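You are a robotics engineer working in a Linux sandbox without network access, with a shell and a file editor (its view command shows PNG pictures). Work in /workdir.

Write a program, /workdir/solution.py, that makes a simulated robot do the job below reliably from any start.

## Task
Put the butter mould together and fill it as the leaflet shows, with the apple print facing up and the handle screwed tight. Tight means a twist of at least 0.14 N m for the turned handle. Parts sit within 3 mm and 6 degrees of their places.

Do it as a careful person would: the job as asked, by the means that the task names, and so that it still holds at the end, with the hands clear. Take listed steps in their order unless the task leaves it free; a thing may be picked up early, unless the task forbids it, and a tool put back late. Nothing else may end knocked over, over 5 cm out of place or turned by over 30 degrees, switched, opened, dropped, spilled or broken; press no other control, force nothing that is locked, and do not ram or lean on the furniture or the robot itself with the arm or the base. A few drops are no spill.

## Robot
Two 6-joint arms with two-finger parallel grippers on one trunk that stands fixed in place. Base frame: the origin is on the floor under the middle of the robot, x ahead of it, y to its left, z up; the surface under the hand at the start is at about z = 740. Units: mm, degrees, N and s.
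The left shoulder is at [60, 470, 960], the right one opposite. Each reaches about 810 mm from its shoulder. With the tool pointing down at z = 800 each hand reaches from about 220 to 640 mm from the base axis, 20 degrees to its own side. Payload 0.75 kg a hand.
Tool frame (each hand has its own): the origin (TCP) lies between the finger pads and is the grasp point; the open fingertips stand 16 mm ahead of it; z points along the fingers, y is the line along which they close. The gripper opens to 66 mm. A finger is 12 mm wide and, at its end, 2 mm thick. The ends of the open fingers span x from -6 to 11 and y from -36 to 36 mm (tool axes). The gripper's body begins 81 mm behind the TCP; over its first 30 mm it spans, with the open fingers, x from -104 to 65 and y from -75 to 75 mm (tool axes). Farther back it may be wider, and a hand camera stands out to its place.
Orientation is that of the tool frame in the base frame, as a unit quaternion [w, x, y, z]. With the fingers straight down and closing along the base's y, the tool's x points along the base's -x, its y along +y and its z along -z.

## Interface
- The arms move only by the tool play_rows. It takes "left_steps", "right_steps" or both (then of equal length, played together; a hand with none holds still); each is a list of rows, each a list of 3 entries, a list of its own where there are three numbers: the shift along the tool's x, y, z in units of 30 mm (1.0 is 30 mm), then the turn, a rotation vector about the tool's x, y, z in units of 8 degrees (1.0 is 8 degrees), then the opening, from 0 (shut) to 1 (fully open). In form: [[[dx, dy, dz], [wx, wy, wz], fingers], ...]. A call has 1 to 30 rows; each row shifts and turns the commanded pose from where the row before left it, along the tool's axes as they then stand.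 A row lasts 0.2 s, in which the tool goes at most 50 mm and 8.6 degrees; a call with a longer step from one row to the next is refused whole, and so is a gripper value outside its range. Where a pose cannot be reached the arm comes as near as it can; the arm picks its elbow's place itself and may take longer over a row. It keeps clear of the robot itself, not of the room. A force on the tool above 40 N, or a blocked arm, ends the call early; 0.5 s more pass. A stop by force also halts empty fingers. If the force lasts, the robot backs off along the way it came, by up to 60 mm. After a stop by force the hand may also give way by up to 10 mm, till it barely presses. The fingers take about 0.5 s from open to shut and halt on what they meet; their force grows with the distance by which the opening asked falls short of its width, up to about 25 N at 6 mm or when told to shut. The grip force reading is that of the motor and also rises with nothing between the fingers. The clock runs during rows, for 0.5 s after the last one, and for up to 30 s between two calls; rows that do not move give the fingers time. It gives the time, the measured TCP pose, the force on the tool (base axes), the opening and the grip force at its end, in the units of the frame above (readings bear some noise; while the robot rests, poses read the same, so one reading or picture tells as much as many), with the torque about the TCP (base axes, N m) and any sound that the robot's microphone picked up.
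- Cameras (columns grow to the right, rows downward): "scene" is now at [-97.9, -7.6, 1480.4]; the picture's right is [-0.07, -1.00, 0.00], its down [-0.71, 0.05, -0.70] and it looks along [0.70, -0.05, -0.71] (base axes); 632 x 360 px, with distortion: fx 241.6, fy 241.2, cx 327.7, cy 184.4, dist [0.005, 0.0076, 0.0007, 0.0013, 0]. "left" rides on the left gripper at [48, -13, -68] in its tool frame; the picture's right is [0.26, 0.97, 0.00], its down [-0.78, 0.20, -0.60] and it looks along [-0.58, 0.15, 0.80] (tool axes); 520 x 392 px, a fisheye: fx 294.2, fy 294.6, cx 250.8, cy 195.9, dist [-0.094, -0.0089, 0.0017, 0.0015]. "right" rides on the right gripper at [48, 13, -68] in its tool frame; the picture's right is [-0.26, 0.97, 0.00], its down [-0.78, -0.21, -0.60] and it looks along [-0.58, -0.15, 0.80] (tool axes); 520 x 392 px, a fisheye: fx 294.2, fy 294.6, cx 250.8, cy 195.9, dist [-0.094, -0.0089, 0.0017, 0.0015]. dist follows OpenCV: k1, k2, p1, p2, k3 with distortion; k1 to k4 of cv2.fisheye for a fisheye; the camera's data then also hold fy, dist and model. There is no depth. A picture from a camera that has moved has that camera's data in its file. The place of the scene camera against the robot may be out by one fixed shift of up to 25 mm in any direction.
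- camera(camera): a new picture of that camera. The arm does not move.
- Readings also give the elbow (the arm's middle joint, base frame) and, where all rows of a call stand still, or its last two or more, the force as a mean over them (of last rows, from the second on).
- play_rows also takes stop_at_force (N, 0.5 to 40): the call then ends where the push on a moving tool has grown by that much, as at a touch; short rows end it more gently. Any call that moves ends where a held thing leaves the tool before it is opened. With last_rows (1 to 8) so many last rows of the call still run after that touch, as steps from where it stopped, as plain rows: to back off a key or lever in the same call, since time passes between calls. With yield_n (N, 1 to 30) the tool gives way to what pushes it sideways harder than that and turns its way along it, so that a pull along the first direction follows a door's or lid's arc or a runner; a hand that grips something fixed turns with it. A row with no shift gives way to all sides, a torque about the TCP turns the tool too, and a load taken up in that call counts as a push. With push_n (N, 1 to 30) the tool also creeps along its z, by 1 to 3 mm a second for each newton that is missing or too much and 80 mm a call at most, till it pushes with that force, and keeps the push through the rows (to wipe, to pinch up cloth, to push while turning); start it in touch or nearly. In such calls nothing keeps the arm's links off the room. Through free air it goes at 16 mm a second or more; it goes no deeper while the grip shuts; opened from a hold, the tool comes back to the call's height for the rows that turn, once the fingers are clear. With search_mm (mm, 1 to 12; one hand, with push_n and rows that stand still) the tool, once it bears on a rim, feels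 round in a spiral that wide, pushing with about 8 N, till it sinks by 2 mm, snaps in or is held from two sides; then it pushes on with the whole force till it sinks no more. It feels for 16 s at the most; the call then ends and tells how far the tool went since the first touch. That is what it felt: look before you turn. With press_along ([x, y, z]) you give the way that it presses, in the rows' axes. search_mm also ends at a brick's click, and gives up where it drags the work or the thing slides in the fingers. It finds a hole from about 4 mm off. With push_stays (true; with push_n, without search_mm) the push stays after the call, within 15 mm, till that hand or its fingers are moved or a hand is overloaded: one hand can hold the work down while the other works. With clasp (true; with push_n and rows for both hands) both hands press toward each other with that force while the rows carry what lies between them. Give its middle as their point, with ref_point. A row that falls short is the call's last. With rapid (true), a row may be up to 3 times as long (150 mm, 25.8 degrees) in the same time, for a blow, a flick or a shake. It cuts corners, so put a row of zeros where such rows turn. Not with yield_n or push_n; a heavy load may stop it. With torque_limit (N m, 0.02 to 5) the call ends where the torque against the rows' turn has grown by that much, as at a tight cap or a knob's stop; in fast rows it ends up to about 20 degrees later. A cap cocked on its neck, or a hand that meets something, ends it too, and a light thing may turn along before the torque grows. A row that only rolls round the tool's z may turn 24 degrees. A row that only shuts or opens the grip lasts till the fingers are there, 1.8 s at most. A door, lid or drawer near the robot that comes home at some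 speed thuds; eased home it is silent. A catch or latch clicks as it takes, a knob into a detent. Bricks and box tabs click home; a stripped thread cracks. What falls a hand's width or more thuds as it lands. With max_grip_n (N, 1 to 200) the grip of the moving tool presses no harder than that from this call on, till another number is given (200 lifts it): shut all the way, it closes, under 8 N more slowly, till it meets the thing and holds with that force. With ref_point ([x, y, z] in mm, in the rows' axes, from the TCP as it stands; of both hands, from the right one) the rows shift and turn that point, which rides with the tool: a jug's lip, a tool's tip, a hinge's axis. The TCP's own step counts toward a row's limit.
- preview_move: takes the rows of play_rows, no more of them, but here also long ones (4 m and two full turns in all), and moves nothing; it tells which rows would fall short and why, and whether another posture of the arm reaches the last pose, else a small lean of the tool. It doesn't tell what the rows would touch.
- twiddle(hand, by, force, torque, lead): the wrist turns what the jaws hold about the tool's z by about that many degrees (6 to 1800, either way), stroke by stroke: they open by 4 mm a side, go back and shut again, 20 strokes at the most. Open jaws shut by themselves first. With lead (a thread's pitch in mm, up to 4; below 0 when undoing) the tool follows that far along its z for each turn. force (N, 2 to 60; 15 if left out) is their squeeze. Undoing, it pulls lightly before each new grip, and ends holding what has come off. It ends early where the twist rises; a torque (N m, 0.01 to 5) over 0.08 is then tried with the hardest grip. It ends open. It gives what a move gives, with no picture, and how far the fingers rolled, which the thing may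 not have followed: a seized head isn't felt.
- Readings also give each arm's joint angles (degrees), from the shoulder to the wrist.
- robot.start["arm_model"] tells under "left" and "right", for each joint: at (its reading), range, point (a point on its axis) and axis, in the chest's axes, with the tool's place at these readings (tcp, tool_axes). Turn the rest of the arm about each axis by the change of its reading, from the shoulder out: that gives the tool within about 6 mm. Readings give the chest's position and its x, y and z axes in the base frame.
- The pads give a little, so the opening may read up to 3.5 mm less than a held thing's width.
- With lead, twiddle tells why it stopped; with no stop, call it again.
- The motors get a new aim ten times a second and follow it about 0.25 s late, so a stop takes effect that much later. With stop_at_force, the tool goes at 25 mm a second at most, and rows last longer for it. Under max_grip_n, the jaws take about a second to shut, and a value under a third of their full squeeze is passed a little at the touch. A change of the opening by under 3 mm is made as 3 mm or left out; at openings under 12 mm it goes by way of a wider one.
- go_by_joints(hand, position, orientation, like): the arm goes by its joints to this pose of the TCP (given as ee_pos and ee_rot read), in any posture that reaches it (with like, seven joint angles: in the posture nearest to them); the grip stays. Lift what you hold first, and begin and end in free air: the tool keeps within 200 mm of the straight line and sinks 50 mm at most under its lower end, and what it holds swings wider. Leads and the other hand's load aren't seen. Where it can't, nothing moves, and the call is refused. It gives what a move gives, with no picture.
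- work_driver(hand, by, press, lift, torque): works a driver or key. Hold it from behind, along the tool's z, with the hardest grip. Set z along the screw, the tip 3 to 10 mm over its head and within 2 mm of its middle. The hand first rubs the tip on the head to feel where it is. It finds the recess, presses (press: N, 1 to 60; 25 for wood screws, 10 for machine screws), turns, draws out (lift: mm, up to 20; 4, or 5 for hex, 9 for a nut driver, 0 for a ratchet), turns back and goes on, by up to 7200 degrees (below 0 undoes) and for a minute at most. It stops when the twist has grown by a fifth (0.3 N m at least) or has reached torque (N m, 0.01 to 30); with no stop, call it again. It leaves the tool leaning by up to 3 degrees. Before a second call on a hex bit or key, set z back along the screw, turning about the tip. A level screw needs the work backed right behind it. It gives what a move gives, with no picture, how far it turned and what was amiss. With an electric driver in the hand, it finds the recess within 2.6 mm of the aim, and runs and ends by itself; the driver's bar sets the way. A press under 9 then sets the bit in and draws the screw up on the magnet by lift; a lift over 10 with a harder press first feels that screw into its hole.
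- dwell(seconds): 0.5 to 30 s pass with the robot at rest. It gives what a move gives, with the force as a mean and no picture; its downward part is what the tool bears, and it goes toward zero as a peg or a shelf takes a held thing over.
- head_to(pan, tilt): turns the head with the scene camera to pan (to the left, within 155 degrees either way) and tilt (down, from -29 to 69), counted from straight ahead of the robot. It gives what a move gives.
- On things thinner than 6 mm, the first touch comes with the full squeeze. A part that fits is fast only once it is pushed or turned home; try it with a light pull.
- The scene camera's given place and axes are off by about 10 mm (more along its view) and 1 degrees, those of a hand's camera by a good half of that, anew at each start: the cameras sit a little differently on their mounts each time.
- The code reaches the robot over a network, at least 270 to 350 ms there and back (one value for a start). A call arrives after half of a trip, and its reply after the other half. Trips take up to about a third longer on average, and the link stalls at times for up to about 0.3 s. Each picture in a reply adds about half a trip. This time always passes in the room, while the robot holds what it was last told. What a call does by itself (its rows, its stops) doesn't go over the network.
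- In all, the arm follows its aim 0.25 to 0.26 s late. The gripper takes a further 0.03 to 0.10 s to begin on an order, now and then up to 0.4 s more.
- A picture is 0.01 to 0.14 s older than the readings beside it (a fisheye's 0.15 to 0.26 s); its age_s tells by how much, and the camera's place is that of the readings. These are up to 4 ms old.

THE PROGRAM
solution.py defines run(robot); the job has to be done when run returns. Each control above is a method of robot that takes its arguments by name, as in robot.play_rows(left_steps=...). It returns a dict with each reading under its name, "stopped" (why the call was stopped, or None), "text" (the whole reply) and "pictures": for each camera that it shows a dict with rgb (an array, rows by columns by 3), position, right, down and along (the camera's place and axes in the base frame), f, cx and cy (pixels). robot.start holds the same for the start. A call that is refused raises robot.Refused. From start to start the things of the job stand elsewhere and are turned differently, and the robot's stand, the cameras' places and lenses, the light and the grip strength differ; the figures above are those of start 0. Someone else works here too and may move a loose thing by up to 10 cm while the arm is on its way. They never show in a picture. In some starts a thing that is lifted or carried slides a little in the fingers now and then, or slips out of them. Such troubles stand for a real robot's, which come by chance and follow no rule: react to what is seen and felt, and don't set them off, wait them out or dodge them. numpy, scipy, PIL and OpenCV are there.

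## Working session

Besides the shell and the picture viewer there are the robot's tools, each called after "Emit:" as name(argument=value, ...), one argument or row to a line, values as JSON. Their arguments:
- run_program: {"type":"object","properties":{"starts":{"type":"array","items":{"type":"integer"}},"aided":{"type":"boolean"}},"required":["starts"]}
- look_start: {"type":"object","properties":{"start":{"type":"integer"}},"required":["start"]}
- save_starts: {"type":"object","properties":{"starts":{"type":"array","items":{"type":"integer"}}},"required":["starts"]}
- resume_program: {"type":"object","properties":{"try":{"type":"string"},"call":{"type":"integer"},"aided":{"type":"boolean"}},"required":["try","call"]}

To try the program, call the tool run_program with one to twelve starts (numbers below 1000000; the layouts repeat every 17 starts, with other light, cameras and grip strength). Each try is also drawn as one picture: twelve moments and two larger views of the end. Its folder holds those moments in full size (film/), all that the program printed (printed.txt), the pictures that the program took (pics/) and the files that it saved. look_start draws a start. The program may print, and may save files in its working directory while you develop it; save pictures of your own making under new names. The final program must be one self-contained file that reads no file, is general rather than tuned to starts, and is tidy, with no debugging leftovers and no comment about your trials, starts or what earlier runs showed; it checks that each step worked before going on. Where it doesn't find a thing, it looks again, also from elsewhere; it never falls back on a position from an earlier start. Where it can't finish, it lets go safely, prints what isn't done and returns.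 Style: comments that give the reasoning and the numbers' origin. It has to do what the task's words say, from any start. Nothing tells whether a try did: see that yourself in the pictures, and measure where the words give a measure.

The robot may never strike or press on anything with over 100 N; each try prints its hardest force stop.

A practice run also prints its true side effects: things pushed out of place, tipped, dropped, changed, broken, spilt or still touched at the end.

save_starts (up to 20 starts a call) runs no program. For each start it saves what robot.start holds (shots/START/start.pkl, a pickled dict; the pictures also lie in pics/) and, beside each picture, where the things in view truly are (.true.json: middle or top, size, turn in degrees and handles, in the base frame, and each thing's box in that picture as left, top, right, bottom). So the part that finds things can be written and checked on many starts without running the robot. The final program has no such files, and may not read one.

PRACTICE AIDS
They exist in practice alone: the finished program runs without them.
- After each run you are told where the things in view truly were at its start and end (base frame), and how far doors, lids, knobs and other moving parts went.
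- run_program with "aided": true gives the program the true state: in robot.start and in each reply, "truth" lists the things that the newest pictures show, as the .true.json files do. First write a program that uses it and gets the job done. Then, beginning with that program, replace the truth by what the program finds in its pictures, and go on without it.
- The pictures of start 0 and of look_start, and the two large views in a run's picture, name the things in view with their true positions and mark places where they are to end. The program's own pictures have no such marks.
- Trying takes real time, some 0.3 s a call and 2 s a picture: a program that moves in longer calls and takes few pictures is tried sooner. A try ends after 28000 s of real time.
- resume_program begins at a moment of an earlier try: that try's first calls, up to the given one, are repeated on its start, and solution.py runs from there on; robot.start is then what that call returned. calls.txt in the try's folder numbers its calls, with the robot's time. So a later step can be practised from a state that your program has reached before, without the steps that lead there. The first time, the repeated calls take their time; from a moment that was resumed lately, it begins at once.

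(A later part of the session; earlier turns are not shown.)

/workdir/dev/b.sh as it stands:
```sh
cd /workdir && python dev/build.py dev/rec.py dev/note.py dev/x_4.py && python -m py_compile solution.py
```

```bash
cd /workdir && sed -n 290,520p src/h_job.py
```

```text
                continue  # it has been moved
            arm.line(above(0), 3)
            # A hand that stays high may have landed on the part, and correcting would only press on it.
            # If the next picture shows the part in its place again, it is the arm that lags.
            if miss()[2] < landed and np.linalg.norm(miss() * [1, 1, 0.5]) > 1.5:
                arm.settle(above(0), 1.5, 3)
            note("at grip", unstep(inv(above(0)) @ arm.pose()))
            if miss()[2] < 3.5 and np.linalg.norm(miss()) < 6:
                return
            landed = np.inf
        raise Trouble(f"the fingers do not get down to the {body.kind}")

    def ease_shut(self, arm, body, grip):
        """Narrows the fingers step by step, so that they turn a board square and upright without flinging it."""
        for width in np.arange(grip.width + 1, arm.opening - 3, 4)[::-1]:
            arm.set_opening(width)
        body.set_lean(0)

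    def shut_on(self, arm, body, grip):
        if grip.skew or body.lean:
            self.ease_shut(arm, body, grip)
        arm.set_opening(0, max_grip_n=5.5 if body.kind == "butter" else 200)  # butter dents from 7 N on
        note("gripped", arm.width, arm.reply[arm.side + "_gripper_force"])
        if not -4 < arm.width - grip.width < 3:
            raise Trouble(f"the {body.kind} is not square between the fingers")

    def pick(self, arm, body, grip):
        self.reach_for(arm, body, grip)
        self.shut_on(arm, body, grip)
        # The pads square the part up and centre it; along them it stays where it was. Its rack turns with it.
        support, was = body.root(), body.pose()
        body.attach(arm.tool)
        body.local = step(unstep(body.local @ grip.before) * [1, 0, 1, 0, 1, 0]) @ inv(grip.after)
        body.loosen(np.array([1.0, 0.5, 1.0, 1.0, 1.5, 1.0]) * (2 if grip.skew else 1), [1, 0, 1, 0, 1, 0], arm.pose())
        arm.held, arm.grip = body, grip
        self.world.handled[body.kind] += 1
        if support is not body:
            support.set_pose(was @ turn(z=0.9 * grip.skew) @ inv(was) @ support.pose())
            support.loosen((1.5 + abs(grip.skew) / 4) * ON_TABLE)
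        arm.settle(shift(z=30) @ arm.pose(), 3.0, 4)  # the base's weight alone pulls the arm down by 25 mm
        self.check_hold(arm)

    def withdraw(self, arm):
        """Opens the fingers a little and takes them straight up."""
        held, arm.held = arm.width, None
        if arm.opening < held + 5:
            arm.set_opening(held + 11)
            if arm.width < arm.opening - 4:
                # The fingers press on walls from within and would lift them: they go up barely open.
                note("WEDGED", held, arm.width)
                arm.set_opening(held + 1.5)
        arm.rise(APPROACH)

    def set_down(self, arm, goal):
        """Stands the held part on the table."""
        def above(height):
            return shift(z=height) @ goal @ inv(body.local)

        body = arm.held
        self.go(arm, arm.joints_for(above(25)))
        with contextlib.suppress(Trouble):  # seen or not, it has to be put down
            self.check_hold(arm)
        arm.settle(above(8), 2.0)
        arm.line(above(-3), 2)
        if body.pose()[2, 3] > goal[2, 3] + 2:
            arm.line(above(-7), 2)
        note("set down", unstep(inv(goal) @ body.pose()))
        body.attach(None)
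        body.set_pose(shift(*(body.pose() - goal)[:2, 3]) @ goal)
        body.loosen(2.5 * ON_TABLE, [1, 1, 0, 0, 0, 1], pose(None, body.middle()))
        self.withdraw(arm)
        self.confirm(arm, body)

    def carry(self, arm, body, grip, goal):
        self.pick(arm, body, grip)
        self.set_down(arm, goal)

    def slide(self, arm, body, grip, goal):
        """Slides a thing, and the rack that it may stand in, along the table."""
        self.reach_for(arm, body, grip)
        if grip.width:
            self.shut_on(arm, body, grip)
        start, end = (shift(z=0 if grip.width else -7) @ T for T in (arm.pose(), goal @ grip.after))
        arm.line(start)
        arm.line(end, 3, start)
        root = body.root()
        root.set_pose(goal @ inv(body.pose()) @ root.pose())
        root.loosen(4 * ON_TABLE, axes=pose(None, root.middle()))
        self.withdraw(arm)
        self.confirm(arm, body)

    def check_mould(self, arm):
        """Measures the held part and the mould under it in one picture."""
        def shares():
            seen = self.observe(picture, [arm.held])
            note("mould", [(b.kind, round(float(seen[b]), 2)) for b in self.base.group() if seen.get(b) is not None])
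            return {body: seen[body] > 0 for body in self.base.group() if seen.get(body) is not None}

        picture = self.check_hold(arm)
        found = shares()
        if 2 * sum(found.values()) < len(found):
            any(self.locate(picture, body) for body in found)
            found = shares()
            if 3 * sum(found.values()) < len(found):
                raise Trouble("the mould is not as it was")

    def shaken(self):
        """After a push the mould may have slid a little, and its parts within their play."""
        self.base.loosen(0.7 * ON_TABLE)
        for part in self.base.group()[1:]:
            part.loosen([0.3, 0.3, 0.05, 0.3, 0.1, 0.1])

    def lower_into(self, arm, seat):
        """Lowers the held part into its seat (a function that gives its pose), or as near to it as the fingers can go."""
        def above(height, aside=0.0):
            return shift(z=height) @ seat() @ shift(aside) @ inv(body.local)

        def miss():
            return unstep(inv(seat()) @ body.pose())

        body, entry, aside = arm.held, FITS[arm.held.kind].entry, 0.0
        self.go(arm, arm.joints_for(above(entry + 25)))
        for next_aside in (0, 1.2, -1.2, 0):
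            self.check_mould(arm)
            note("wait", miss())
            for height, within in [(entry + 11, 1.2)] + [(entry + 5, 0.9)] * 3:
                arm.settle(above(height, aside), within)
                self.check_mould(arm)
                note("hover", miss())
                if within < 1 and (np.abs(miss() - [aside, 0, height, 0, 0, 0]) < [1.5, 1.5, 3.5, 3, 2, 2]).all():
                    break
            tips = apply(inv(self.base.pose()) @ above(0), np.array(Fingers(arm.width).corners)[:, 0])[..., 2].min()
            drop = max(RIM + 2.5 - tips, 0) if body.kind in ("butter", "press") else FITS[body.kind].drop
            # An end that just misses the grooves spreads the sides; swayed along them, it lets them fall back onto it.
            sways = [0, 1.3, -1.3] if body.kind == "end" else []
            # The shake leaves the hand within 3 mm of its command, at full stretch 6; more, and the part bears on a rim.
            lag = 4.5 + 3 * arm.stretch(arm.q)
            while height > drop and miss()[2] < height + lag:
                height = max(height - (9 if sways or height > entry else 12), drop - 1)
                arm.line(above(height, sways.pop(0) if sways else aside * (height > entry - 10 or body.kind == "side")), 2)
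                note("down", height, miss(), np.array(arm.reply[arm.side + "_force"]))
            if 2.5 < miss()[2] - drop < lag - 1:
                arm.line(above(2 * drop - 1 - miss()[2]), 2)
                note("lag", miss())
            if miss()[2] > 4.5 and body.kind in ("print", "side"):
                arm.feel_in(8, 4)  # only the base is firm enough to be felt over
            self.shaken()
            self.check_mould(arm)
            note("end", miss())
            # The walls leave the butter 3 mm of play each way, so they do not centre it.
            for _ in range(4 * (body.kind == "butter")):
                if miss()[2] < entry - 3 and np.linalg.norm(miss()[:2]) > 0.9:
                    arm.settle(above(drop), 0.9, 3)
                    self.check_mould(arm)
                    note("centred", miss())
            if miss()[2] < drop + 3.8 and (np.abs(miss()[:2]) < 5).all():
                return
            note("AGAIN", body.kind, miss())
            # A side that has tipped came down with one end on the slot's rim: it has to go toward the other.
            aside = aside + 1.8 * np.sign(miss()[4]) if body.kind == "side" and abs(miss()[4]) > 1.5 else next_aside
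            arm.rise(max(entry + 15 - miss()[2], 10))
        raise Trouble(f"the {body.kind} does not go in")

    def fit(self, arm, number):
        """Puts the held part into the seat of that number."""
        def seat():
            return self.base.pose() @ self.seats(body.kind)[number]

        body = arm.held
        self.lower_into(arm, seat)
        # Let go, the part settles somewhere between where it was held and its seat.
        resting = seat() @ step(unstep(inv(seat()) @ body.pose()) * [0.5, 0.5, 0, 0, 0, 0.5])
        body.attach(self.base)
        body.set_pose(resting)
        body.loosen(np.zeros(6), 0)
        self.withdraw(arm)
        picture = arm.picture()
        self.observe(picture, [body])
        share = self.world.follow(picture, body, lambda play: body.loosen(play * np.array([0.7, 0.7, 1, 0.8, 0.8, 0.7])),
                                  {1.2: 0, 4: 0.08, 9: 0.16}, 0.75)
        note("seated", body.kind, share, unstep(inv(seat()) @ body.pose()), [b.lean for b in self.fitted("side")])
        if not share or self.seat_of(body) is None:
            raise Trouble(f"the {body.kind} is not seen in its seat")
        # It lies on its seat, which is known better than a picture from above can tell.
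        body.set_pose(seat() @ step(unstep(inv(seat()) @ body.pose()) * [1, 1, 0.3, 0.3, 0.3, 1]))
        body.loosen([0, 0, 0.2, 0.2, 0.2, 0], [1, 1, 0.3, 0.3, 0.3, 1])

    def straighten(self, side):
        """Stands a leaning side upright by narrowing the fingers round its top."""
        _, arm, grip, _ = best_transfer(self.world, side, pinches(76, 20, 0, 12, (0, -20, 20)), side.upright())
        note("STRAIGHTEN", arm and arm.side)
        if not arm:
            raise Trouble("a leaning side is out of reach")
        self.reach_for(arm, side, grip)
        self.ease_shut(arm, side, grip)
        self.shaken()
        self.withdraw(arm)
        self.look(arm)

    def screw(self, handle):
        """Turns the handle on by one stroke of the wrist. Returns whether it is tight.

        The thread takes three turns. The twist reads up to 0.1 N m of friction, so 0.3 leaves a margin over the
        0.14 asked for. A weak grip slips before that; a twist that stays over 0.24 then still holds 0.14.
        """
        def cost(arm, grip):
            T = handle.pose() @ grip.before
            return reach_cost(arm, T @ turn(z=150)) + abs(arm.joints_for(T)[5] + 150) / 10 + 0.5 * arm.parked

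        arm, grip = min(itertools.product(self.arms, SCREWING_GRIPS), key=lambda option: cost(*option))
        self.reach_for(arm, handle, grip)
        self.shut_on(arm, handle, grip)
        tight, start = False, arm.q[5]
        while not tight and arm.q[5] < 145 and arm.roll(160 - arm.q[5], 8, torque_limit=0.1):
            twists = []
            while len(twists) < 8 and max(twists, default=0) < 0.3 and arm.q[5] < 168:
                arm.roll(2, 1)
                twists.append(arm.twist())
            note("twist", arm.q[5], np.array(twists) * 100)
            tight = len(twists) > 1 and np.mean(twists[-2:]) > 0.24
        # The thread's pitch is 1.5 mm.
        handle.local = handle.local @ shift(z=-1.5 * (arm.q[5] - start) / 360)
        handle.loosen([0.5, 0.5, 0.5, 0.5, 0.5, 0])
        self.shaken()
        self.withdraw(arm)
        self.confirm(arm, handle)
        note("stroke", arm.side, start, tight, unstep(inv(self.seats("handle")[0]) @ handle.local))
        return tight
```

```bash
cd /workdir && cat src/i_steps.py; cat dev/x_4.py dev/x_8.py dev/note.py dev/rec.py dev/tf.py
```

```text
# ------------------------------------------------------------------- the job

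EASY = 3.0  # a transfer that costs less than this is made at once


def sparing_rack(body, grips):
    """The grips that leave the rack in which a board stands within 22 degrees of how it stood at first."""
    rack = body.root()
    turned = unstep(inv(rack.home) @ rack.pose())[5]
    return [g for g in grips if "rack" not in rack.kind or not g.skew or abs(turned + g.skew) < 22]


class Job(Hands):
    """Decides what to do next from what is on the table now, so that it can go on after any mishap."""

    def __init__(self, robot):
        super().__init__(robot)
        self.site, self.tight, self.strokes = None, False, 0

    def off_site(self, body, poses):
        """The poses at which a body leaves room round the mould, where it stands or is to stand."""
        with supposing(self.base, self.base.pose() if self.site is None else self.site):
            return poses[gaps(body, poses, [self.base]) > 60]

    def spots(self, body, worth):
        """Free places on the table for a body, and what each costs; worth(poses) is the cost of going on from there."""
        level = np.array([flat(x, y, yaw) for x in range(260, 580, 30) for y in range(-450, 451, 30) for yaw in range(0, 360, 30)])
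        found = []
        for poses in (level @ T for T in stances(body)):
            poses = self.off_site(body, poses[np.linalg.norm(poses[:, :3] - body.pose()[:3], axis=1) @ [40, 40, 40, 1] > 35])
            room = gaps(body, poses, self.world.bodies, self.world.free)
            poses, room = poses[room > 30], room[room > 30]
            cost = worth(poses) + np.linalg.norm(poses[:, :3, 3] - body.middle(), axis=1) / 300
            cost += (poses[:, 2, 2] < 0.97) * ramp(room, 150, 30)  # to turn it upright, the hand comes in low
            best = np.argsort(cost)[:300]
            found.append((poses[best], cost[best]))
        return [np.concatenate(column) for column in zip(*found)]

    def slides(self, root):
        """Poses to which a thing can be slid without meeting others. A rack stays within 42 mm and 24 degrees of its home."""
        start, rack = root.pose(), "rack" in root.kind
        middle = root.middle()
        poses = np.array([shift(*middle) @ turn(z=way) @ shift(far) @ turn(z=spin - way) @ shift(*-middle) @ start
                          for far in ((10, 25, 40) if rack else (25, 50, 80, 120)) for way in range(0, 360, 30)
                          for spin in ((0, -12, 12, -23, 23) if rack else (0, -20, 20, -40, 40))])
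        if rack:
            moved = np.array([unstep(inv(root.home) @ T) for T in poses])
            poses = poses[(np.linalg.norm(moved[:, :2], axis=1) < 42) & (np.abs(moved[:, 5]) < 24)]
        elif self.site is not None and root is not self.base:
            poses = self.off_site(root, poses)
        ways = np.array([between(start, T, 4) for T in poses]).reshape(-1, 4, 4)
        room = gaps(root, np.vstack([[start], ways]), self.world.bodies, self.world.free)
        return poses[room[1:].reshape(-1, 4).min(1) >= np.clip(room[0], CELL - 1, 10)]

    def bring_nearer(self, body, grips, goals, rise, direct):
        """Carries or slides a part to where it is easier to take, if that beats the direct cost. Returns whether it did."""
        def worth(poses):
            # Where it is still out of reach, nearer is better.
            far = np.min([np.linalg.norm(poses[:, :3, 3] - shoulder, axis=1) for shoulder in SHOULDER.values()], 0)
            onward = onward_cost(self.arms, grips, poses, goals, rise)
            if (poses[:, 2, 2] < 0.97).any():
                upright = np.array([flat(400, y, yaw) for y in (-250, 250) for yaw in range(0, 360, 60)])
                onward = np.where(poses[:, 2, 2] > 0.97, onward, 3 + onward_cost(self.arms, TURNING_GRIPS[body.kind], poses, upright))
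            return 1 + np.minimum(onward, 15 + np.maximum(far - 500, 0) / 8)

        def gainful(poses):
            # A move that gains nothing in reach is a last resort, for a part that is hemmed in or in the way.
            cost, stuck = worth(poses), direct == np.inf and now <= 16 and self.world.handled[body.kind] < 6
            return cost + np.where(cost < min(direct, now - 0.7), 0, 3 if stuck else np.inf)

        root, options, now = body.root(), [], worth(body.upright()[None])[0]
        if root is body or root is self.base:
            spots, cost = self.spots(body, gainful)
            holds = GRIPS[body.kind] + (TURNING_GRIPS[body.kind] if body.tumbled() else [])
            options.append((best_transfer(self.world, body, holds, spots, cost), self.carry, body, spots))
        if root is body or "rack" in root.kind:
            slides = self.slides(root) @ inv(root.pose())
            cost = gainful(slides @ body.upright()) + (2 if root is body and root is not self.base else 0)
            for member in root.group()[root is not body:]:
                poses = slides @ member.upright()
                options.append((best_transfer(self.world, member, SLIDING_GRIPS[member.kind], poses, cost), self.slide, member, poses))
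        (cost, arm, grip, k), act, member, poses = min(options, key=lambda option: option[0][0])
        note("nearer", body.kind, direct, cost, act.__name__, arm and (arm.side, unstep(inv(member.pose()) @ poses[k]), grip.skew))
        if cost >= 1.3 * direct:
            return False
        act(arm, member, grip, poses[k])
        return True

    def prepare_site(self):
        """Gets the base to where both arms work well on it, with room round it. Returns whether anything was to do."""
        base = self.base
        if self.site is not None and np.linalg.norm((base.pose() - self.site)[:3, 3]) < 12 and abs(base.pose()[:3, 0] @ self.site[:3, 0]) > 0.99:
            if gaps(base, base.pose()[None], self.world.bodies)[0] > 8:
                return False
        sites = np.array([base.pose()] + [flat(x, y, yaw) for x in range(300, 400, 20) for y in range(-60, 61, 20)
                                          for yaw in range(0, 180, 15)])
        cost = 1.5 * (np.arange(len(sites)) > 0)
        for kind, fit in FITS.items():
            grips = [g for g in (SCREWING_GRIPS if kind == "handle" else GRIPS[kind]) if g.cost < 1]
            after, price = np.array([g.after for g in grips]), np.array([g.cost for g in grips])
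            arms = {self.nearest_arm(b.middle()) for b in self.bodies(kind)}
            for arm, seat in itertools.product(arms, self.seats(kind)[::2]):
                cost += (price + reach_cost(arm, sites[:, None] @ seat @ after, fit.entry + 25)).min(1) / (2 * len(arms))
        # The print board goes on first; the other parts have to be picked up beside the standing walls.
        movable = [b for b in self.world.bodies if b.kind in FITS and b.parent is None]
        near = np.array([gaps(base, sites, [b]) < (12 if b.kind == "print" else 35) for b in movable])
        fixed = gaps(base, sites, [b for b in self.world.bodies if b not in movable], self.world.free) < 10
        fixed[0] = False
        k = np.argmin(cost + 1.5 * near.sum(0) + 1000 * fixed)
        self.site = sites[k]
        note("site", k, unstep(sites[k])[[0, 1, 5]], cost[k], [b.kind for b, n in zip(movable, near[:, k]) if n])
        for body in itertools.compress(movable, near[:, k]):
            grips = SCREWING_GRIPS if body.kind == "handle" else GRIPS[body.kind]
            if self.bring_nearer(body, grips, self.site @ self.seats(body.kind), FITS[body.kind].entry + 25, np.inf):
                return True
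            raise Trouble(f"the {body.kind} cannot be cleared away")
        if k == 0:
            return False
        goals = np.array([self.site, self.site @ turn(z=180)])
        cost, arm, grip, k = best_transfer(self.world, base, GRIPS["base"], goals)
        if cost > 4 and self.bring_nearer(base, GRIPS["base"], goals, APPROACH, cost):
            return True
        if not arm:
            raise Trouble("the base is out of reach")
        self.carry(arm, base, grip, goals[k])
        return True

    def deliver(self, kind):
        """Fits one more part of a kind, or does what has to come first."""
        fit, numbers = FITS[kind], self.open_seats(kind)
        grips, rise = SCREWING_GRIPS if kind == "handle" else GRIPS[kind], fit.entry + 25 - fit.drop
        goals = self.base.pose() @ self.seats(kind)[numbers] @ shift(z=fit.drop)
        plans = [(best_transfer(self.world, b, sparing_rack(b, grips), goals, 0, rise), b)
                 for b in self.bodies(kind) if self.seat_of(b) is None]
        # The harder board comes first, while the other one can still serve to slide their rack by.
        for (cost, arm, grip, k), body in sorted(plans, key=lambda plan: -plan[0][0]):
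            note("plan", kind, cost, arm and (arm.side, unstep(grip.after), grip.skew))
            if cost > EASY and self.bring_nearer(body, grips, goals, rise, cost):
                return
            if arm:
                self.pick(arm, body, grip)
                return self.fit(arm, numbers[k])
        raise Trouble(f"the {kind} is out of reach")

    def advance(self):
        """Does the next thing that is to be done. Returns False when nothing is left."""
        if len(self.base.group()) == 1 and self.prepare_site():
            return True
        self.site = None
        leaning_sides = [b for b in self.fitted("side") if b.lean]
        due = [kind for kind in FITS if self.open_seats(kind)]
        if leaning_sides and not self.fitted("clamp"):
            self.straighten(leaning_sides[0])
        elif due:
            self.tight, self.strokes = False, 0
            self.deliver(due[0])
        elif not self.tight:
            self.strokes += 1
            if self.strokes > 8:
                raise Trouble("the handle does not get tight")
            self.tight = self.screw(self.bodies("handle")[0])
        else:
            return not self.inspect()
        return True

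    def inspect(self):
        """Looks the finished mould over from three sides. Returns whether all parts are in their seats."""
        arm = min(self.arms, key=lambda arm: arm.parked)
        self.take_stock(list(self.views_of(arm, self.base.middle() + [0, 0, 50], (230, 230, 230))))
        note("inspect", [(b.kind, unstep(b.local).round(1).tolist()[:3]) for b in self.base.group()[1:]])
        if self.missing():
            raise Trouble("gone from the mould: " + ", ".join(self.missing()))
        return not any(self.open_seats(kind) for kind in FITS)

    def free_hand(self):
        """Stands what the working hand still holds on a free spot, or lets go of what it is on."""
        arm = min(self.arms, key=lambda arm: arm.parked)
        body = arm.held
        if body and arm.width > arm.grip.width - 5:
            spots, cost = self.spots(body, lambda poses: reach_cost(arm, poses @ inv(body.local), APPROACH, arm.grip.bend))
            cost += [3 * crowding(self.world, goal @ inv(body.local), arm.width + 11, [body]) for goal in spots]
            if np.isfinite(cost).any():
                arm.rise(np.clip(TABLE + 125 - body.pose()[2, 3], 0, 90))
                return self.set_down(arm, spots[cost.argmin()])
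        if body:
            self.forget(body)
        self.withdraw(arm)

    def recover(self):
        """After a mishap: frees the hand, then looks where things are now."""
        arm = min(self.arms, key=lambda arm: arm.parked)
        place, held = np.r_[arm.pose()[:2, 3], TABLE + 20], arm.held
        place[2] += 50 * any(np.linalg.norm((b.middle() - place)[:2]) < 90 for b in self.fitted("side"))
        self.free_hand()
        arm.opening = 66.0
        looks = list(self.views_of(arm, place, (300, 260, 260)))
        if held and held not in self.world.bodies:
            # A fallen part is looked for first, lest what it covers be taken for gone.
            with self.world.reviewing():
                found = self.search(held.kind, [picture for picture, _ in looks], place)
            looks = list(self.views_of(arm, self.world.bodies[-1].middle() if found else place, (230, 230, 230) if found else (380,) * 3))
        self.take_stock(looks, near=place)
        if self.missing():
            self.survey()

    def work(self):
        """Does the job, going on after mishaps; a dozen of them, or a part that cannot be found, end it."""
        self.survey(self.calibrate())
        mishaps, upset = 0, False
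        for _ in range(70):
            try:
                if upset:
                    self.recover()
                upset = False
                checkpoint(self)
                if not self.advance():
                    return
            except (Trouble, self.robot.Refused) as trouble:
                note("TROUBLE", trouble)
                mishaps, upset = mishaps + 1, True
                if mishaps == 12 or str(trouble).startswith("not to be found"):
                    raise
        raise Trouble("too many steps")

    def undone(self):
        if not self.bodies("base"):
            return ["all of it"]
        return [f"the {kind} is not in place" for kind in FITS if self.open_seats(kind)] + ["the handle is not tight"] * (not self.tight)


def run(robot):
    job = Job(robot)
    try:
        job.work()
        print("The mould is put together and filled, and its handle is tight.")
    except (Trouble, robot.Refused) as trouble:
        print(f"Stopped: {trouble}. Not done: {'; '.join(job.undone())}.")
        with contextlib.suppress(Trouble, robot.Refused):
            job.free_hand()
    for arm in job.arms:
        with contextlib.suppress(Trouble, robot.Refused):
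            job.park(arm)
RESUME=None
def checkpoint(J):
    if not hasattr(J.robot,"_r") or type(J.robot._r).__name__=="Fake": return
    W=J.world;r=J.robot;J.robot=None
    for a in J.arms: a.robot=None;a.reply={k:v for k,v in a.reply.items() if k!='pictures'}
    class P(_pickle.Pickler):
        def persistent_id(s,o):
            if isinstance(o,type) and o.__name__ in globals() and globals()[o.__name__] is o: return ('g',o.__name__)
            if isinstance(o,Shape): return ('s',[k for k,v in SHAPES.items() if v is o][0])
    P(open(f'ck{len(r.log)-1+OFFSET}.pkl','wb')).dump(J)
    J.robot=r
    for a in J.arms: a.robot=r
OFFSET=0
def restore(robot,path):
    global OFFSET
    class U(_pickle.Unpickler):
        def persistent_load(s,i): return globals()[i[1]] if i[0]=='g' else SHAPES[i[1]]
    J=U(open(path,'rb')).load();J.robot=robot;OFFSET=int(path.split('ck')[-1][:-4])
    for a in J.arms: a.robot=robot
    return J
_run=run;_Job=Job
def run(robot):
    global ROBOT
    ROBOT=robot=Recorder(robot)
    if RESUME:
        J=restore(robot,RESUME);J.survey0=J.survey
        def first(*a): del J.survey,J.calibrate,J.survey0
        J.survey=first;J.calibrate=lambda:None
        _Job.__init__=lambda s,r:None;_Job.__new__=lambda c,*a:J
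    try: _run(robot)
    except SystemExit: note('END')
    finally: robot.dump()
DROP={'print','butter','press'}
_li=Hands.lower_into
def _drop(s,arm,seat):
    body=arm.held
    if body.kind not in DROP or s.world.handled['dropped '+body.kind]: return _li(s,arm,seat)
    s.world.handled['dropped '+body.kind]=1
    rng=np.random.default_rng(int(abs(s.base.pose()[0,3])*1e4)+len(body.kind))
    for _ in range(30):
        a=rng.uniform(0,360);d=rng.uniform(5,90 if body.kind=='print' else 60)
        T=shift(z=FITS[body.kind].entry+25+rng.uniform(8,22))@seat()@turn(z=a)@shift(d)@turn(z=rng.uniform(-35,35)-a)@inv(body.local)
        if np.isfinite(reach_cost(arm,T)): break
    s.go(arm,arm.joints_for(T));note('FORCED',body.kind,unstep(inv(seat())@body.pose()))
    arm.set_opening(66);arm.set_opening(66);arm.rise(30);arm.set_opening(0)
    raise Trouble('dropped')
Hands.lower_into=_drop
Hands.screw=lambda s,h:True
np.set_printoptions(suppress=True,linewidth=170,precision=1)
def _f(x):
    if isinstance(x,(float,np.floating)): return round(float(x),2)
    if isinstance(x,dict): return ' '.join(f'{k}:{_f(v)}' for k,v in x.items())
    if isinstance(x,tuple): return ' '.join(str(_f(v)) for v in x)
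    if isinstance(x,np.ndarray): return '['+' '.join(f'{v:.1f}' for v in x.ravel())+']'
    return x
ROBOT=None
def note(*a):
    line=' '.join(str(v) for v in [f'[{len(ROBOT.log)-1+globals().get("OFFSET",0) if ROBOT else 0}]',*[_f(x) for x in a]])
    real=ROBOT is not None and type(ROBOT._r).__name__!="Fake"
    if real: open('notes.txt','a').write(line+'\n')
    if not real or str(a[0]).isupper(): print(line[:150])
import pickle as _pickle
class Recorder:
    def __init__(s,robot):
        s._r=robot;s.start=robot.start;s.Refused=robot.Refused;s.log=[('start',{},dict(robot.start))];s.truth=robot.start.get('truth')
    def __getattr__(s,name):
        f=getattr(s._r,name)
        def g(**kw):
            r=f(**kw);s.log.append((name,kw,dict(r)))
            if r.get('truth'): s.truth=r['truth']
            return r
        return g
    def dump(s):
        out=[]
        for n,kw,r in s.log:
            r=dict(r)
            if r.get('pictures'):
                r['pictures']={k:{**p,'rgb':cv2.imencode('.png',np.asarray(p['rgb']))[1]} for k,p in r['pictures'].items()}
            out.append((n,kw,r))
        _pickle.dump(out,open('log.pkl','wb'))
"test the finder of fallen parts on logged runs: tf.py RUN:call(last picture) ..."
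import sys;sys.path.insert(0,'/workdir/dev')
from ov import *
ims=[]
for arg in sys.argv[1:]:
    run,last=arg.split(':');last=int(last)
    def patch(G):
        def ts(s,looks,pictures=(),near=None): G['J']=s;G['P']=[p for p,_ in looks];G['near']=near;raise Done()
        def se(s,kind,pictures,near): G['J']=s;G['P']=pictures;G['near']=near;raise Done()
        if G['F'].L[last-ck][0]=='camera':
            t0,s0=G['Bench'].take_stock,G['Bench'].search
            G['Bench'].take_stock=lambda s,*a,**k:(ts if G['F'].i>last-ck else t0)(s,*a,**k)
            G['Bench'].search=lambda s,*a,**k:(se if G['F'].i>last-ck else s0)(s,*a,**k)
        f0=G['Bench'].forget
        def fg(s,b): G['LOSTAT']=b.kind,b.pose();f0(s,b)
        G['Bench'].forget=fg
    ck=max(c for c in cks(run) if c<last);G=from_ck(run,ck,last+3,patch,True,True)
    H={};exec(open('/workdir/solution.py').read(),H)
    exec(open('/workdir/src/e_find.py').read(),G)
    G['World'].unexplained=H['World'].unexplained;G['Body'].tumbled=H['Body'].tumbled
    c0=G['credit'];log=[]
    def credit(*a): s=c0(*a);log.append('=%.2f'%s);return s
    G['credit']=credit;G['note']=lambda *a:a[0]=='tumble' and log.append('t%.2f'%a[2])
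    J,P=G['J'],G['P'];W=J.world;kind,T=G['LOSTAT'];W.lost={kind:T};t=time.time()
    b=G['find'](W,P,[(kind,np.eye(4))],G['near']);print(arg,kind,'%.0fs'%(time.time()-t),' '.join(log),b and (b[0].middle().round(),b[0].pose()[2,:3].round(2)),flush=True)
    W.bodies=b or []
    ims+=[overlay(W,p,0.6,mask=False) for p in P[:2]]
montage(ims,4)
```

```bash
cd /workdir && sh dev/b.sh && cd dev && timeout 550 python tf.py 034_start32:379 037_start48:105 037_start50:413 037_start50:483 037_start49:161 037_start47:192 037_start49:464 2>&1 | tail -20
```

```text
034_start32:379 butter 7s =0.00 =0.00 =0.00 =0.00 =0.00 =0.00 t0.09 =0.89 (array([322., -40., 852.]), array([-0.5,  0.8,  0.4]))
037_start48:105 print 6s =0.00 t0.37 =0.89 =0.46 (array([349., -46., 779.]), array([ 0.1, -0.3,  0.9]))
037_start50:413 butter 8s =0.00 =0.00 =0.00 =0.00 =0.00 =0.00 t0.19 =0.91 (array([307., -69., 860.]), array([ 0.2, -0.1,  1. ]))
037_start50:483 press 8s =0.00 =0.00 =0.00 =0.00 =0.00 =0.00 t0.49 =0.83 =0.00 (array([340., -40., 853.]), array([-0.1, -0. ,  1. ]))
037_start49:161 print 7s =0.00 t0.43 =0.56 =0.39 t0.39 =0.57 =0.39 t0.35 =0.40 =0.22 t0.33 =0.20 =0.20 t0.33 =0.00 =0.00 (array([249., -49., 772.]), array([ 0., -0.,  1.]))
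037_start47:192 print 6s t0.49 =0.84 =0.43 (array([246.,  -1., 772.]), array([0., 0., 1.]))
037_start49:464 press 8s =0.00 =0.00 =0.00 =0.00 =0.00 =0.00 t0.48 =0.84 =0.42 (array([493.,  90., 757.]), array([-0.,  0.,  1.]))
```

```bash
cd /workdir && cat dev/sv.py dev/fz.py dev/fz2.py dev/kin.py dev/ov.py; ls runs | tail -20
```

```text
"replays the survey of logged runs with the present program and compares with the truth"
import sys;sys.path.insert(0,'/workdir/dev')
from replay import *
maps=[]
for run in sys.argv[1:]:
    log=[]
    def patch(G):
        c0=G['credit'];f0=G['find']
        def credit(w,p,b):
            s=c0(w,p,b);log[-1][1]+=1;return s
        def find(w,p,m,*a):
            log.append(['+'.join(k[:5] for k,_ in m),0]);r=f0(w,p,m,*a);log[-1].append('' if r else 'NONE');return r
        G['credit'],G['find']=credit,find
        def stop(s,*a): raise Done()
        G['Job'].advance=stop
    t=time.time();G=replay(run,10**6,patch,10**6);W=G['WORLD']
    T=truths(int(run.split('start')[1])%17);d=[]
    for b in W.bodies:
        c=min((np.array(t['centre'][:2])-b.middle()[:2] for t in T if KIND[t['name']]==b.kind),key=np.linalg.norm,default=None)
        if c is not None: d.append((b.kind,c))
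    m=np.median([c for _,c in d],0)
    print(run,'%.0fs'%(time.time()-t),len(W.bodies),m.round(),[(k,(c-m).round().tolist()) for k,c in d if np.linalg.norm(c-m)>8],' '.join(f'{a}:{n}{r}' for a,n,r in log if n>3 or r))
    im=np.dstack([W.top*100,W.free*120,W.free*120]).astype(np.uint8)
    for b in W.bodies: im[G['cells'](apply(b.pose(),b.shape.points))]=(0,255,0)
    maps.append(cv2.resize(im[::-1,::-1],None,fx=1.3,fy=1.3,interpolation=0))
montage(maps,3)
"planner fuzz: a part is moved by up to 10 cm just before it is due"
from kin import *
log=[]
def note(*a):
    if a[0]=='nearer' and a[3]<1.3*a[2]: log.append(f'{a[1]}:{a[4][0]}{a[3]:.0f}')
sol.note=note
for seed in range(int(sys.argv[1]),int(sys.argv[2])):
    rng=np.random.default_rng(seed);J=mk(seed%17);W=J.world;t0=time.time();log.clear();done=set()
    def nudge(b):
        for _ in range(50):
            a=rng.uniform(0,360);T=shift(*b.middle())@turn(z=a)@shift(rng.uniform(30,100))@turn(z=rng.uniform(-30,30)-a)@shift(*-b.middle())@b.pose()
            if gaps(b,T[None],[o for o in W.bodies if {o.kind,b.kind}!={'butter','slate'}],W.free&(GRID[...,0]<680))[0]>6: b.set_pose(T);log.append(f'<{b.kind}>');return
    try:
        for n in range(30):
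            due=[k for k in FITS if J.open_seats(k)]
            k='base' if n==0 else due[0] if due else None
            if k and k not in done and k not in RACK_SLOTS:
                done.add(k)
                if rng.random()<(.9 if k=='handle' else .5): nudge([b for b in J.bodies(k) if b.parent is None][-1])
            if not J.advance(): break
        res='done' if n<29 else 'LOOP'
    except Trouble as e: res='TROUBLE '+str(e)
    print(seed,res,n,round(time.time()-t0),'s',' '.join(log),flush=True)
"planner fuzz: a part has tumbled near the mould just before it is due"
from kin import *
log=[]
def note(*a):
    if a[0]=='nearer' and a[3]<1.3*a[2]: log.append(f'{a[1]}:{a[4][0]}{a[3]:.0f}')
sol.note=note
for seed in range(int(sys.argv[1]),int(sys.argv[2])):
    rng=np.random.default_rng(seed);J=mk(seed%17);W=J.world;t0=time.time();log.clear();done=set()
    def nudge(b):
        b.set_pose(b.pose()@turn(x=90));S=stances(b);k=rng.integers(1,6) if b.kind!='butter' else rng.integers(1,3)
        if b.kind=='clamp': k=rng.integers(3,5)
        for _ in range(200):
            a=rng.uniform(0,360);T=flat(*J.base.middle()[:2],a)@shift(rng.uniform(80,200))@turn(z=rng.uniform(0,360))@S[k]
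            if gaps(b,T[None],W.bodies,W.free)[0]>3: b.set_pose(T);log.append(f'<{b.kind}{k}>');return
    try:
        for n in range(40):
            due=[k for k in FITS if J.open_seats(k)]
            k='base' if n==0 else due[0] if due else None
            if k in ('print','clamp','butter','press') and k not in done and J.site is None:
                done.add(k);nudge([b for b in J.bodies(k) if b.parent is None][-1])
            if not J.advance(): break
        res='done' if n<39 else 'LOOP'
    except Trouble as e: res='TROUBLE '+str(e)
    print(seed,res,n,round(time.time()-t0),'s',' '.join(log),flush=True)
"offline kinematic rehearsal of the plans on the true layouts (no pictures, ideal arms)"
from dbg import *
import sol
class KRobot:
    def __init__(s):
        s.T={k:hand_pose(330,y,1030) for k,y in(('left',150),('right',-235))};s.w={'left':66,'right':66};s.rows=0;s.start={**s.reply(),'pictures':{k:{'rgb':np.full((9,9,3),99)} for k in s.T}}
    def reply(s):
        r={'stopped':None}
        for k,T in s.T.items():
            q=solve_joints(k,T);q=q-Arm.friction(Arm,q[None])[1][0];M=chain(k,q)[0];x,y,z,w=Rotation.from_matrix(M[:3,:3]).as_quat()
            r.update({k+'_ee_pos':M[:3,3],k+'_ee_rot':[w,x,y,z],k+'_gripper_width':s.w[k],k+'_force':[0,0,0],k+'_gripper_force':0})
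        return r
    def play_rows(s,**kw):
        for k in s.T:
            for d,w,o in kw.get(k+'_steps',[]):
                s.T[k]=s.T[k]@step(np.r_[np.array(d)*30,np.array(w)*8]);s.w[k]=max(o*66,s.hold);s.rows+=1
        return s.reply()
    hold=0
class KJob(Job):
    def confirm(s,*a): pass
    def check_hold(s,arm): return {}
    def check_mould(s,arm): return {}
    def reach_for(s,arm,body,grip):
        s.robot.hold=0;Job.reach_for(s,arm,body,grip);s.robot.hold=grip.width
    def screw(s,h): return True
    def inspect(s): return True
    def fit(s,arm,number):
        seat=lambda:s.base.pose()@s.seats(body.kind)[number]
        body=arm.held;f=FITS[body.kind];s.lower_into(arm,seat);body.attach(s.base);body.set_pose(seat());s.withdraw(arm)
def mk(s):
    J=KJob(KRobot());W=J.world;T=truths(s)
    for t in T:
        if 'rack' not in t['name']: Body(W,KIND[t['name']],None,truepose(t),np.zeros(6))
    for kind,(name,slots) in RACK_SLOTS.items():
        a,b=J.bodies(kind);U=a.pose()@inv(slots[0])
        if np.linalg.norm((U@slots[1]-b.pose())[:3,3])>10: U=a.pose()@turn(z=180)@inv(slots[0])
        r=Body(W,name,None,U,np.zeros(6));a.attach(r);b.attach(r)
    W.free=(GRID[...,0]>212)&(GRID[...,0]<790)&(abs(GRID[...,1])<600)
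    W.relief=np.minimum(1.7*CELL*cv2.distanceTransform(((GRID[...,0]>680)&(abs(GRID[...,1]+50)<215)).astype(np.uint8),cv2.DIST_L2,3),200)
    return J
if __name__=='__main__':
    verbose='v' in sys.argv
    def note(*a):
        if a[0]=='site' and a[1] or a[0]=='nearer' and a[3]<1.3*a[2] or a[0]=='plan' and 2<a[2]<99 or verbose and a[0] in('site','nearer','plan'): print('  ',*[sol._f(x) for x in a])
    sol.note=note
    for s in [int(a) for a in sys.argv[1:] if a!='v'] or range(17):
        J=mk(s);t0=time.time();print('layout',s)
        try:
            for n in range(25):
                if not J.advance(): break
            print('   done' if n<24 else '   LOOP',n,'acts',J.robot.rows,'rows',round(time.time()-t0),'s')
        except Trouble as e: print('   TROUBLE',e)
"overlays at given calls, replayed from the checkpoint before each: ov.py RUN calls [zoom] [new]"
import sys,re;sys.path.insert(0,'/workdir/dev')
from replay import *
def from_ck(run,ck,stop,patch=None,own=True,quiet=False,L=None):
    d=glob.glob(f'/workdir/runs/{run}*')[0];L=L or load(run)
    src=open(d+'/solution.py' if own else '/workdir/solution.py').read()
    G={};exec(compile(src,'solution.py','exec'),G)
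    off=int(re.search(r"RESUME='.*ck(\d+)",open(d+'/solution.py').read()+"RESUME='ck0")[1])
    G['RESUME']=f'{d}/ck{ck}.pkl' if ck else None;F=Fake(L[ck-off:],stop-ck);G['F']=F
    G['Recorder'].dump=lambda s:None
    if quiet: G['note']=lambda *a:None
    P0=G['Picture'].__init__;G['PICS']={}
    def pinit(s,*a,**k): P0(s,*a,**k);s.index=F.i+ck-1;G['PICS']={**dict(list(G['PICS'].items())[-3:]),s.index:s}
    G['Picture'].__init__=pinit
    if patch: patch(G)
    try: G['run'](F)
    except Done: pass
    return G
def cks(run): return sorted(int(p.split('ck')[-1][:-4]) for p in glob.glob(glob.glob(f'/workdir/runs/{run}*')[0]+'/ck*.pkl'))
if __name__=='__main__':
    run=sys.argv[1];want=[int(a) for a in sys.argv[2].split(',')];z=float(sys.argv[3]) if len(sys.argv)>3 else 1.2;ims=[];L=load(run)
    def patch(G):
        def draw(w):
            if G['PICS']:
                p=G['PICS'][max(G['PICS'])]
                if p.index in mine and not hasattr(p,'done'):
                    p.done=1;im=overlay(w,p,z,mask=False);cv2.putText(im,str(p.index),(5,20),0,.6,(0,255,255),2);ims.append(im)
        p0=G['Arm'].call;G['Arm'].call=lambda s,*a,**k:(draw(s.world),p0(s,*a,**k))[1]
    groups={}
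    for w in want: groups.setdefault(max([0]+[c for c in cks(run) if c<w]),[]).append(w)
    for ck,mine in groups.items(): from_ck(run,ck,max(mine)+2,patch,'new' not in sys.argv,'v' not in sys.argv,L)
    montage(ims,min(len(ims),2 if z>0.9 else 3))
034_start32
034_start33
034_start34
034_start36
035_start29
035_start30
035_start32
035_start33
036_start37
036_start39
036_start41
036_start42
036_start43
036_start44
036_start45
036_start46
037_start47
037_start48
037_start49
037_start50
```

View /workdir/tmp/a.png

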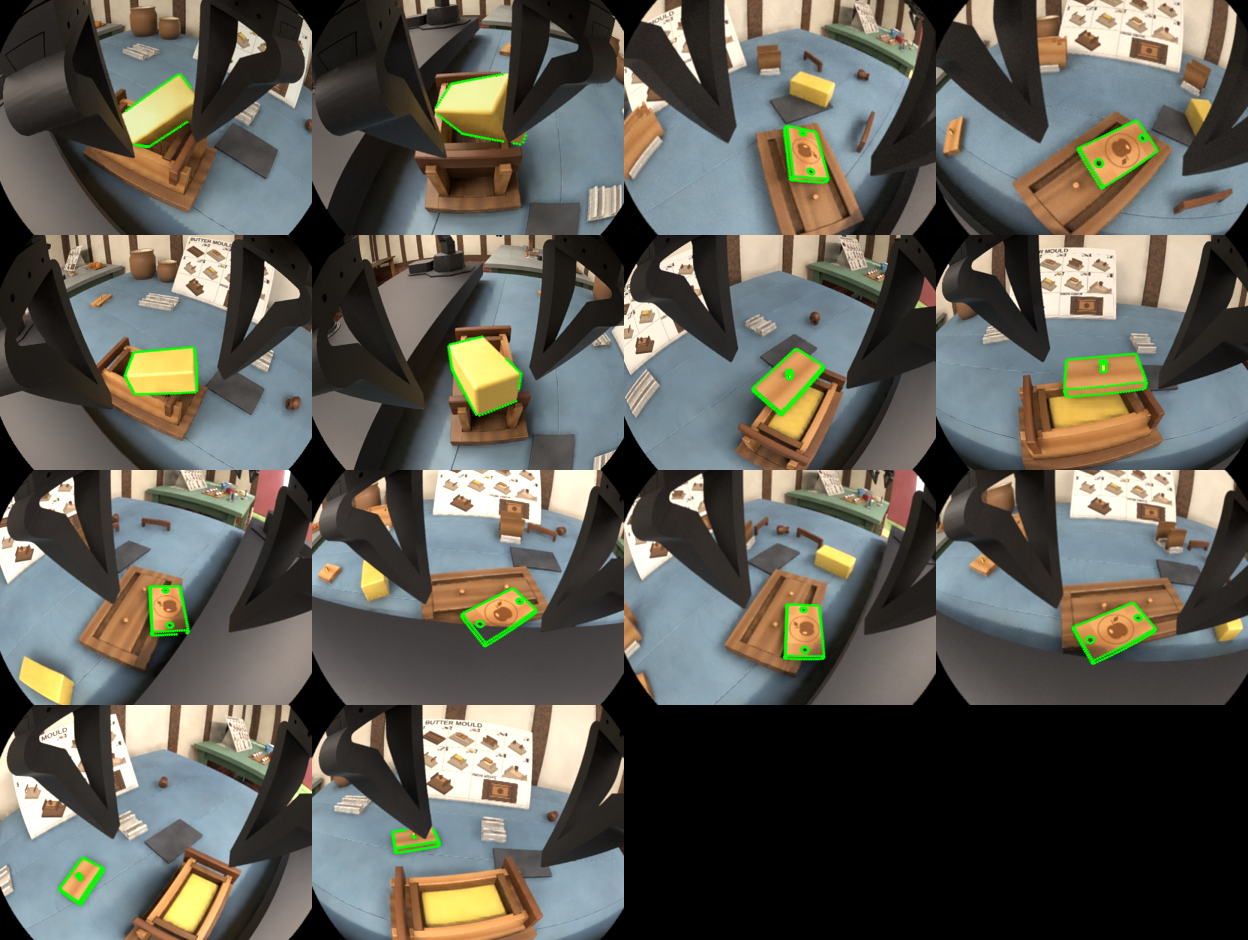

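```bash
cd /workdir/dev && (timeout 570 python sv.py 036_start37 036_start43 036_start41 036_start45 037_start47 037_start49 > ../tmp/sv.txt 2>&1 &) ; timeout 570 python kin.py > ../tmp/kin.txt 2>&1; cat ../tmp/sv.txt; cat ../tmp/kin.txt | cut -c1-150
```

```text
036_start37 16s 14 [-25.  -2.] [] base:6 handl:8
036_start43 18s 14 [-1. 10.] [] base:6NONE base:6NONE base:6NONE base:4 handl:8
036_start41 17s 14 [  9. -13.] [] base:6 long +side+side:4 handl:8
036_start45 15s 14 [  2. -13.] [('press', [9.0, -1.0])] base:6 handl:8
037_start47 16s 14 [ 3. -0.] [] base:6NONE base:6 handl:8
037_start49 19s 14 [ -8. -18.] [] base:5NONE base:6 short+end+end:12 handl:8
layout 0
   site 19 [300.0 -40.0 90.0] 1.54 ['butter']
   nearer butter inf 4.43 carry right [-126.7 10.8 0.0 0.0 0.0 103.0] 0
   site 19 [300.0 -40.0 90.0] 1.54 []
   nearer base inf 4.31 slide right [-28.7 74.7 0.0 0.0 0.0 -20.0] 0
   site 19 [300.0 -40.0 90.0] 1.54 []
   nearer side inf 1.57 slide left [20.0 -36.7 0.0 0.0 0.0 23.0] 0
   nearer handle inf 5.0 carry right [-0.3 23.0 -166.3 -141.0 0.0 -0.0] 0
   nearer handle inf 1.06 carry right [-16.7 0.0 21.0 110.4 29.6 110.4] 0
   done 17 acts 3549 rows 7 s
layout 1
   site 312 [360.0 20.0 165.0] 2.24 []
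   nearer end inf 4.7 slide right [-37.5 4.7 0.0 0.0 0.0 -23.0] -25
   plan clamp 2.38 left [-0.0 -17.9 44.6 -110.4 110.4 29.6] 15
   plan butter 2.31 right [12.1 -0.0 43.7 -169.1 0.0 61.6] 0
   nearer handle inf 1.87 carry right [-17.0 4.8 36.9 -34.4 85.1 -34.4] 0
   done 14 acts 3051 rows 5 s
layout 2
   site 205 [340.0 0.0 0.0] 1.63 ['print']
   nearer print inf 4.54 carry left [129.9 94.1 0.0 0.0 0.0 62.0] 0
   site 205 [340.0 0.0 0.0] 1.63 []
   nearer base 10.52 4.04 slide left [39.1 -113.5 0.0 0.0 0.0 -20.0] 0
   site 205 [340.0 0.0 0.0] 1.63 []
   plan clamp 3.22 right [0.0 8.0 41.1 -110.4 -110.4 -29.6] -45
   nearer handle inf 1.88 carry right [-17.0 -5.3 16.0 21.2 88.2 21.2] 0
   done 15 acts 3193 rows 8 s
layout 3
   site 19 [300.0 -40.0 90.0] 1.54 []
   plan print 4.89 left [-42.2 0.0 19.0 177.3 -0.0 31.3] 0
   nearer print 4.89 4.56 slide left [-95.8 72.2 0.0 0.0 0.0 -40.0] 0
   plan end 2.47 right [-0.0 -8.4 61.7 -104.1 104.1 37.9] 0
   nearer handle inf 5.51 carry right [-0.3 287.3 -7.5 -80.0 0.0 -0.0] 0
   nearer handle inf 1.06 carry right [-16.7 -0.0 21.0 23.5 87.8 23.5] 0
   done 15 acts 3184 rows 5 s
layout 4
   site 205 [340.0 0.0 0.0] 1.63 []
   nearer handle inf 6.77 carry right [-0.3 165.9 30.7 -37.0 0.0 -0.0] 0
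   nearer handle inf 1.07 carry right [-16.7 -0.0 21.0 46.7 80.9 46.7] 0
   done 14 acts 3014 rows 5 s
layout 5
   site 19 [300.0 -40.0 90.0] 1.54 []
   plan print 3.45 left [39.5 0.0 19.6 -0.0 -175.0 -0.0] 0
   plan clamp 4.93 right [0.0 19.2 44.2 104.1 104.1 -37.9] -45
   nearer handle inf 1.09 carry right [-17.0 -6.4 2.2 -115.2 22.4 -115.2] 0
   done 13 acts 2990 rows 6 s
layout 6
   site 358 [380.0 -40.0 135.0] 1.74 []
   plan side 4.05 left [32.9 -0.0 66.1 -173.9 0.0 46.6] 12
   nearer side 4.05 1.6 slide left [-5.9 -34.0 0.0 0.0 0.0 23.0] 0
   plan clamp 2.93 right [0.0 17.1 44.6 113.4 113.4 -25.1] -30
   nearer handle inf 4.39 carry right [-0.3 36.2 -12.1 -116.0 -0.0 -0.0] 0
   nearer handle inf 1.06 carry right [-16.7 -0.0 21.0 127.3 0.0 127.3] 0
   done 15 acts 3183 rows 5 s
layout 7
   site 31 [300.0 -20.0 90.0] 1.87 []
   plan end 3.82 right [-0.0 -1.7 69.7 -104.1 104.1 37.9] -15
   nearer end 3.82 2.41 slide right [-34.7 -5.4 0.0 0.0 0.0 -23.0] 0
   plan clamp 3.47 right [-0.0 -33.6 44.5 -107.3 107.3 33.8] 30
   plan clamp 2.24 left [-0.0 -33.6 44.5 -107.3 107.3 33.8] 0
   nearer handle inf 1.08 carry right [-17.0 10.5 34.6 126.3 2.2 126.3] 0
   done 14 acts 3083 rows 5 s
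layout 8
   site 19 [300.0 -40.0 90.0] 1.56 ['butter']
   nearer butter inf 4.51 carry left [113.2 -84.9 0.0 -0.0 -0.0 -122.0] 0
   site 19 [300.0 -40.0 90.0] 1.56 []
   nearer base 7.47 3.08 slide left [-97.1 70.5 0.0 0.0 0.0 0.0] 0
   site 19 [300.0 -40.0 90.0] 1.56 []
   nearer handle inf 1.06 carry right [-17.0 1.1 27.3 126.8 1.1 126.8] 0
   done 15 acts 3203 rows 6 s
layout 9
   site 19 [300.0 -40.0 90.0] 1.56 []
   nearer base 4.74 3.03 slide left [-49.9 2.6 0.0 0.0 0.0 20.0] 0
   site 19 [300.0 -40.0 90.0] 1.56 []
   plan end 3.35 right [-0.0 -1.7 69.7 -104.1 104.1 37.9] -15
   nearer end 3.35 2.49 slide right [-10.9 -27.5 0.0 0.0 0.0 -23.0] 0
   plan clamp 2.55 right [-0.0 -34.2 44.2 -104.1 104.1 37.9] 0
   nearer handle inf 4.79 carry right [-0.3 138.6 -170.4 -147.0 0.0 -0.0] 0
   nearer handle inf 1.06 carry right [-16.7 -0.0 21.0 23.5 87.8 23.5] 0
   done 16 acts 3337 rows 6 s
layout 10
   site 229 [340.0 40.0 0.0] 2.74 ['print']
   nearer print inf 5.23 carry left [-322.9 165.4 0.0 0.0 0.0 70.0] 0
   site 229 [340.0 40.0 0.0] 2.74 []
   nearer base 5.29 2.41 slide left [52.6 107.9 0.0 0.0 0.0 -20.0] 0
   site 229 [340.0 40.0 0.0] 2.74 []
   plan end 5.59 right [-0.0 -11.7 68.8 -97.5 97.5 45.5] -15
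   nearer end 5.59 4.33 slide right [-31.5 -11.5 0.0 0.0 0.0 -23.0] 0
   nearer handle inf 4.21 carry right [-0.3 30.8 -15.1 -158.0 -0.0 -0.0] 0
   nearer handle inf 2.6 carry right [-16.7 -0.0 21.0 127.3 0.0 127.3] 0
   done 17 acts 3474 rows 8 s
layout 11
   site 55 [300.0 20.0 90.0] 2.47 []
   nearer handle inf 2.4 carry right [-17.0 48.4 192.3 -98.9 44.0 -98.9] 0
   done 13 acts 2987 rows 4 s
layout 12
   site 205 [340.0 0.0 0.0] 1.63 ['butter']
   nearer butter inf 4.55 carry right [55.4 153.6 0.0 0.0 0.0 -23.0] 0
   site 205 [340.0 0.0 0.0] 1.63 []
   plan end 4.68 right [-0.0 -11.8 69.3 -100.8 100.8 41.8] -15
   nearer end 4.68 4.08 slide right [-27.6 -16.5 0.0 0.0 0.0 -23.0] 0
   plan clamp 4.22 left [-0.0 -19.2 44.2 -104.1 104.1 37.9] -45
   nearer handle inf 1.34 carry right [-17.0 18.0 26.5 119.3 15.7 119.3] 0
   done 15 acts 3298 rows 7 s
layout 13
   site 19 [300.0 -40.0 90.0] 1.54 ['print', 'butter']
   nearer print inf 4.35 carry left [-2.7 -99.1 0.0 0.0 0.0 175.0] 0
   site 19 [300.0 -40.0 90.0] 1.54 ['butter']
   nearer butter inf 4.72 carry right [185.8 77.2 0.0 0.0 0.0 -10.0] 0
   site 19 [300.0 -40.0 90.0] 1.54 []
   plan end 4.15 right [-0.0 -1.4 70.0 -107.3 107.3 33.8] -15
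   nearer end 4.15 1.45 slide right [-37.7 6.1 0.0 0.0 0.0 -23.0] 0
   nearer handle inf 4.26 carry right [-0.3 74.3 7.9 -132.0 -0.0 -0.0] 0
   nearer handle inf 1.06 carry right [-16.7 -0.0 21.0 110.4 29.6 110.4] 0
   done 17 acts 3497 rows 7 s
layout 14
   site 213 [340.0 0.0 120.0] 1.6 []
   nearer handle inf 1.1 carry right [-17.0 1.7 11.3 58.9 75.3 58.9] 0
   done 13 acts 2906 rows 4 s
layout 15
   site 19 [300.0 -40.0 90.0] 1.54 ['butter']
   nearer butter inf 4.71 carry right [21.6 211.1 0.0 0.0 0.0 172.0] 0
   site 19 [300.0 -40.0 90.0] 1.54 []
   nearer handle inf 1.67 carry right [-17.0 -68.9 78.9 122.0 10.7 122.0] 0
   done 14 acts 3173 rows 7 s
layout 16
   site 19 [300.0 -40.0 90.0] 1.54 []
   plan print 5.7 right [-38.3 0.0 21.5 0.0 145.0 0.0] 0
   nearer print 5.7 6.1 slide left [24.9 117.4 0.0 0.0 0.0 40.0] 0
   plan clamp 3.17 right [0.0 18.6 44.5 107.3 107.3 -33.8] -30
   nearer handle inf 1.08 carry right [-17.0 10.9 10.3 125.8 3.3 125.8] 0
   done 14 acts 3137 rows 7 s
```

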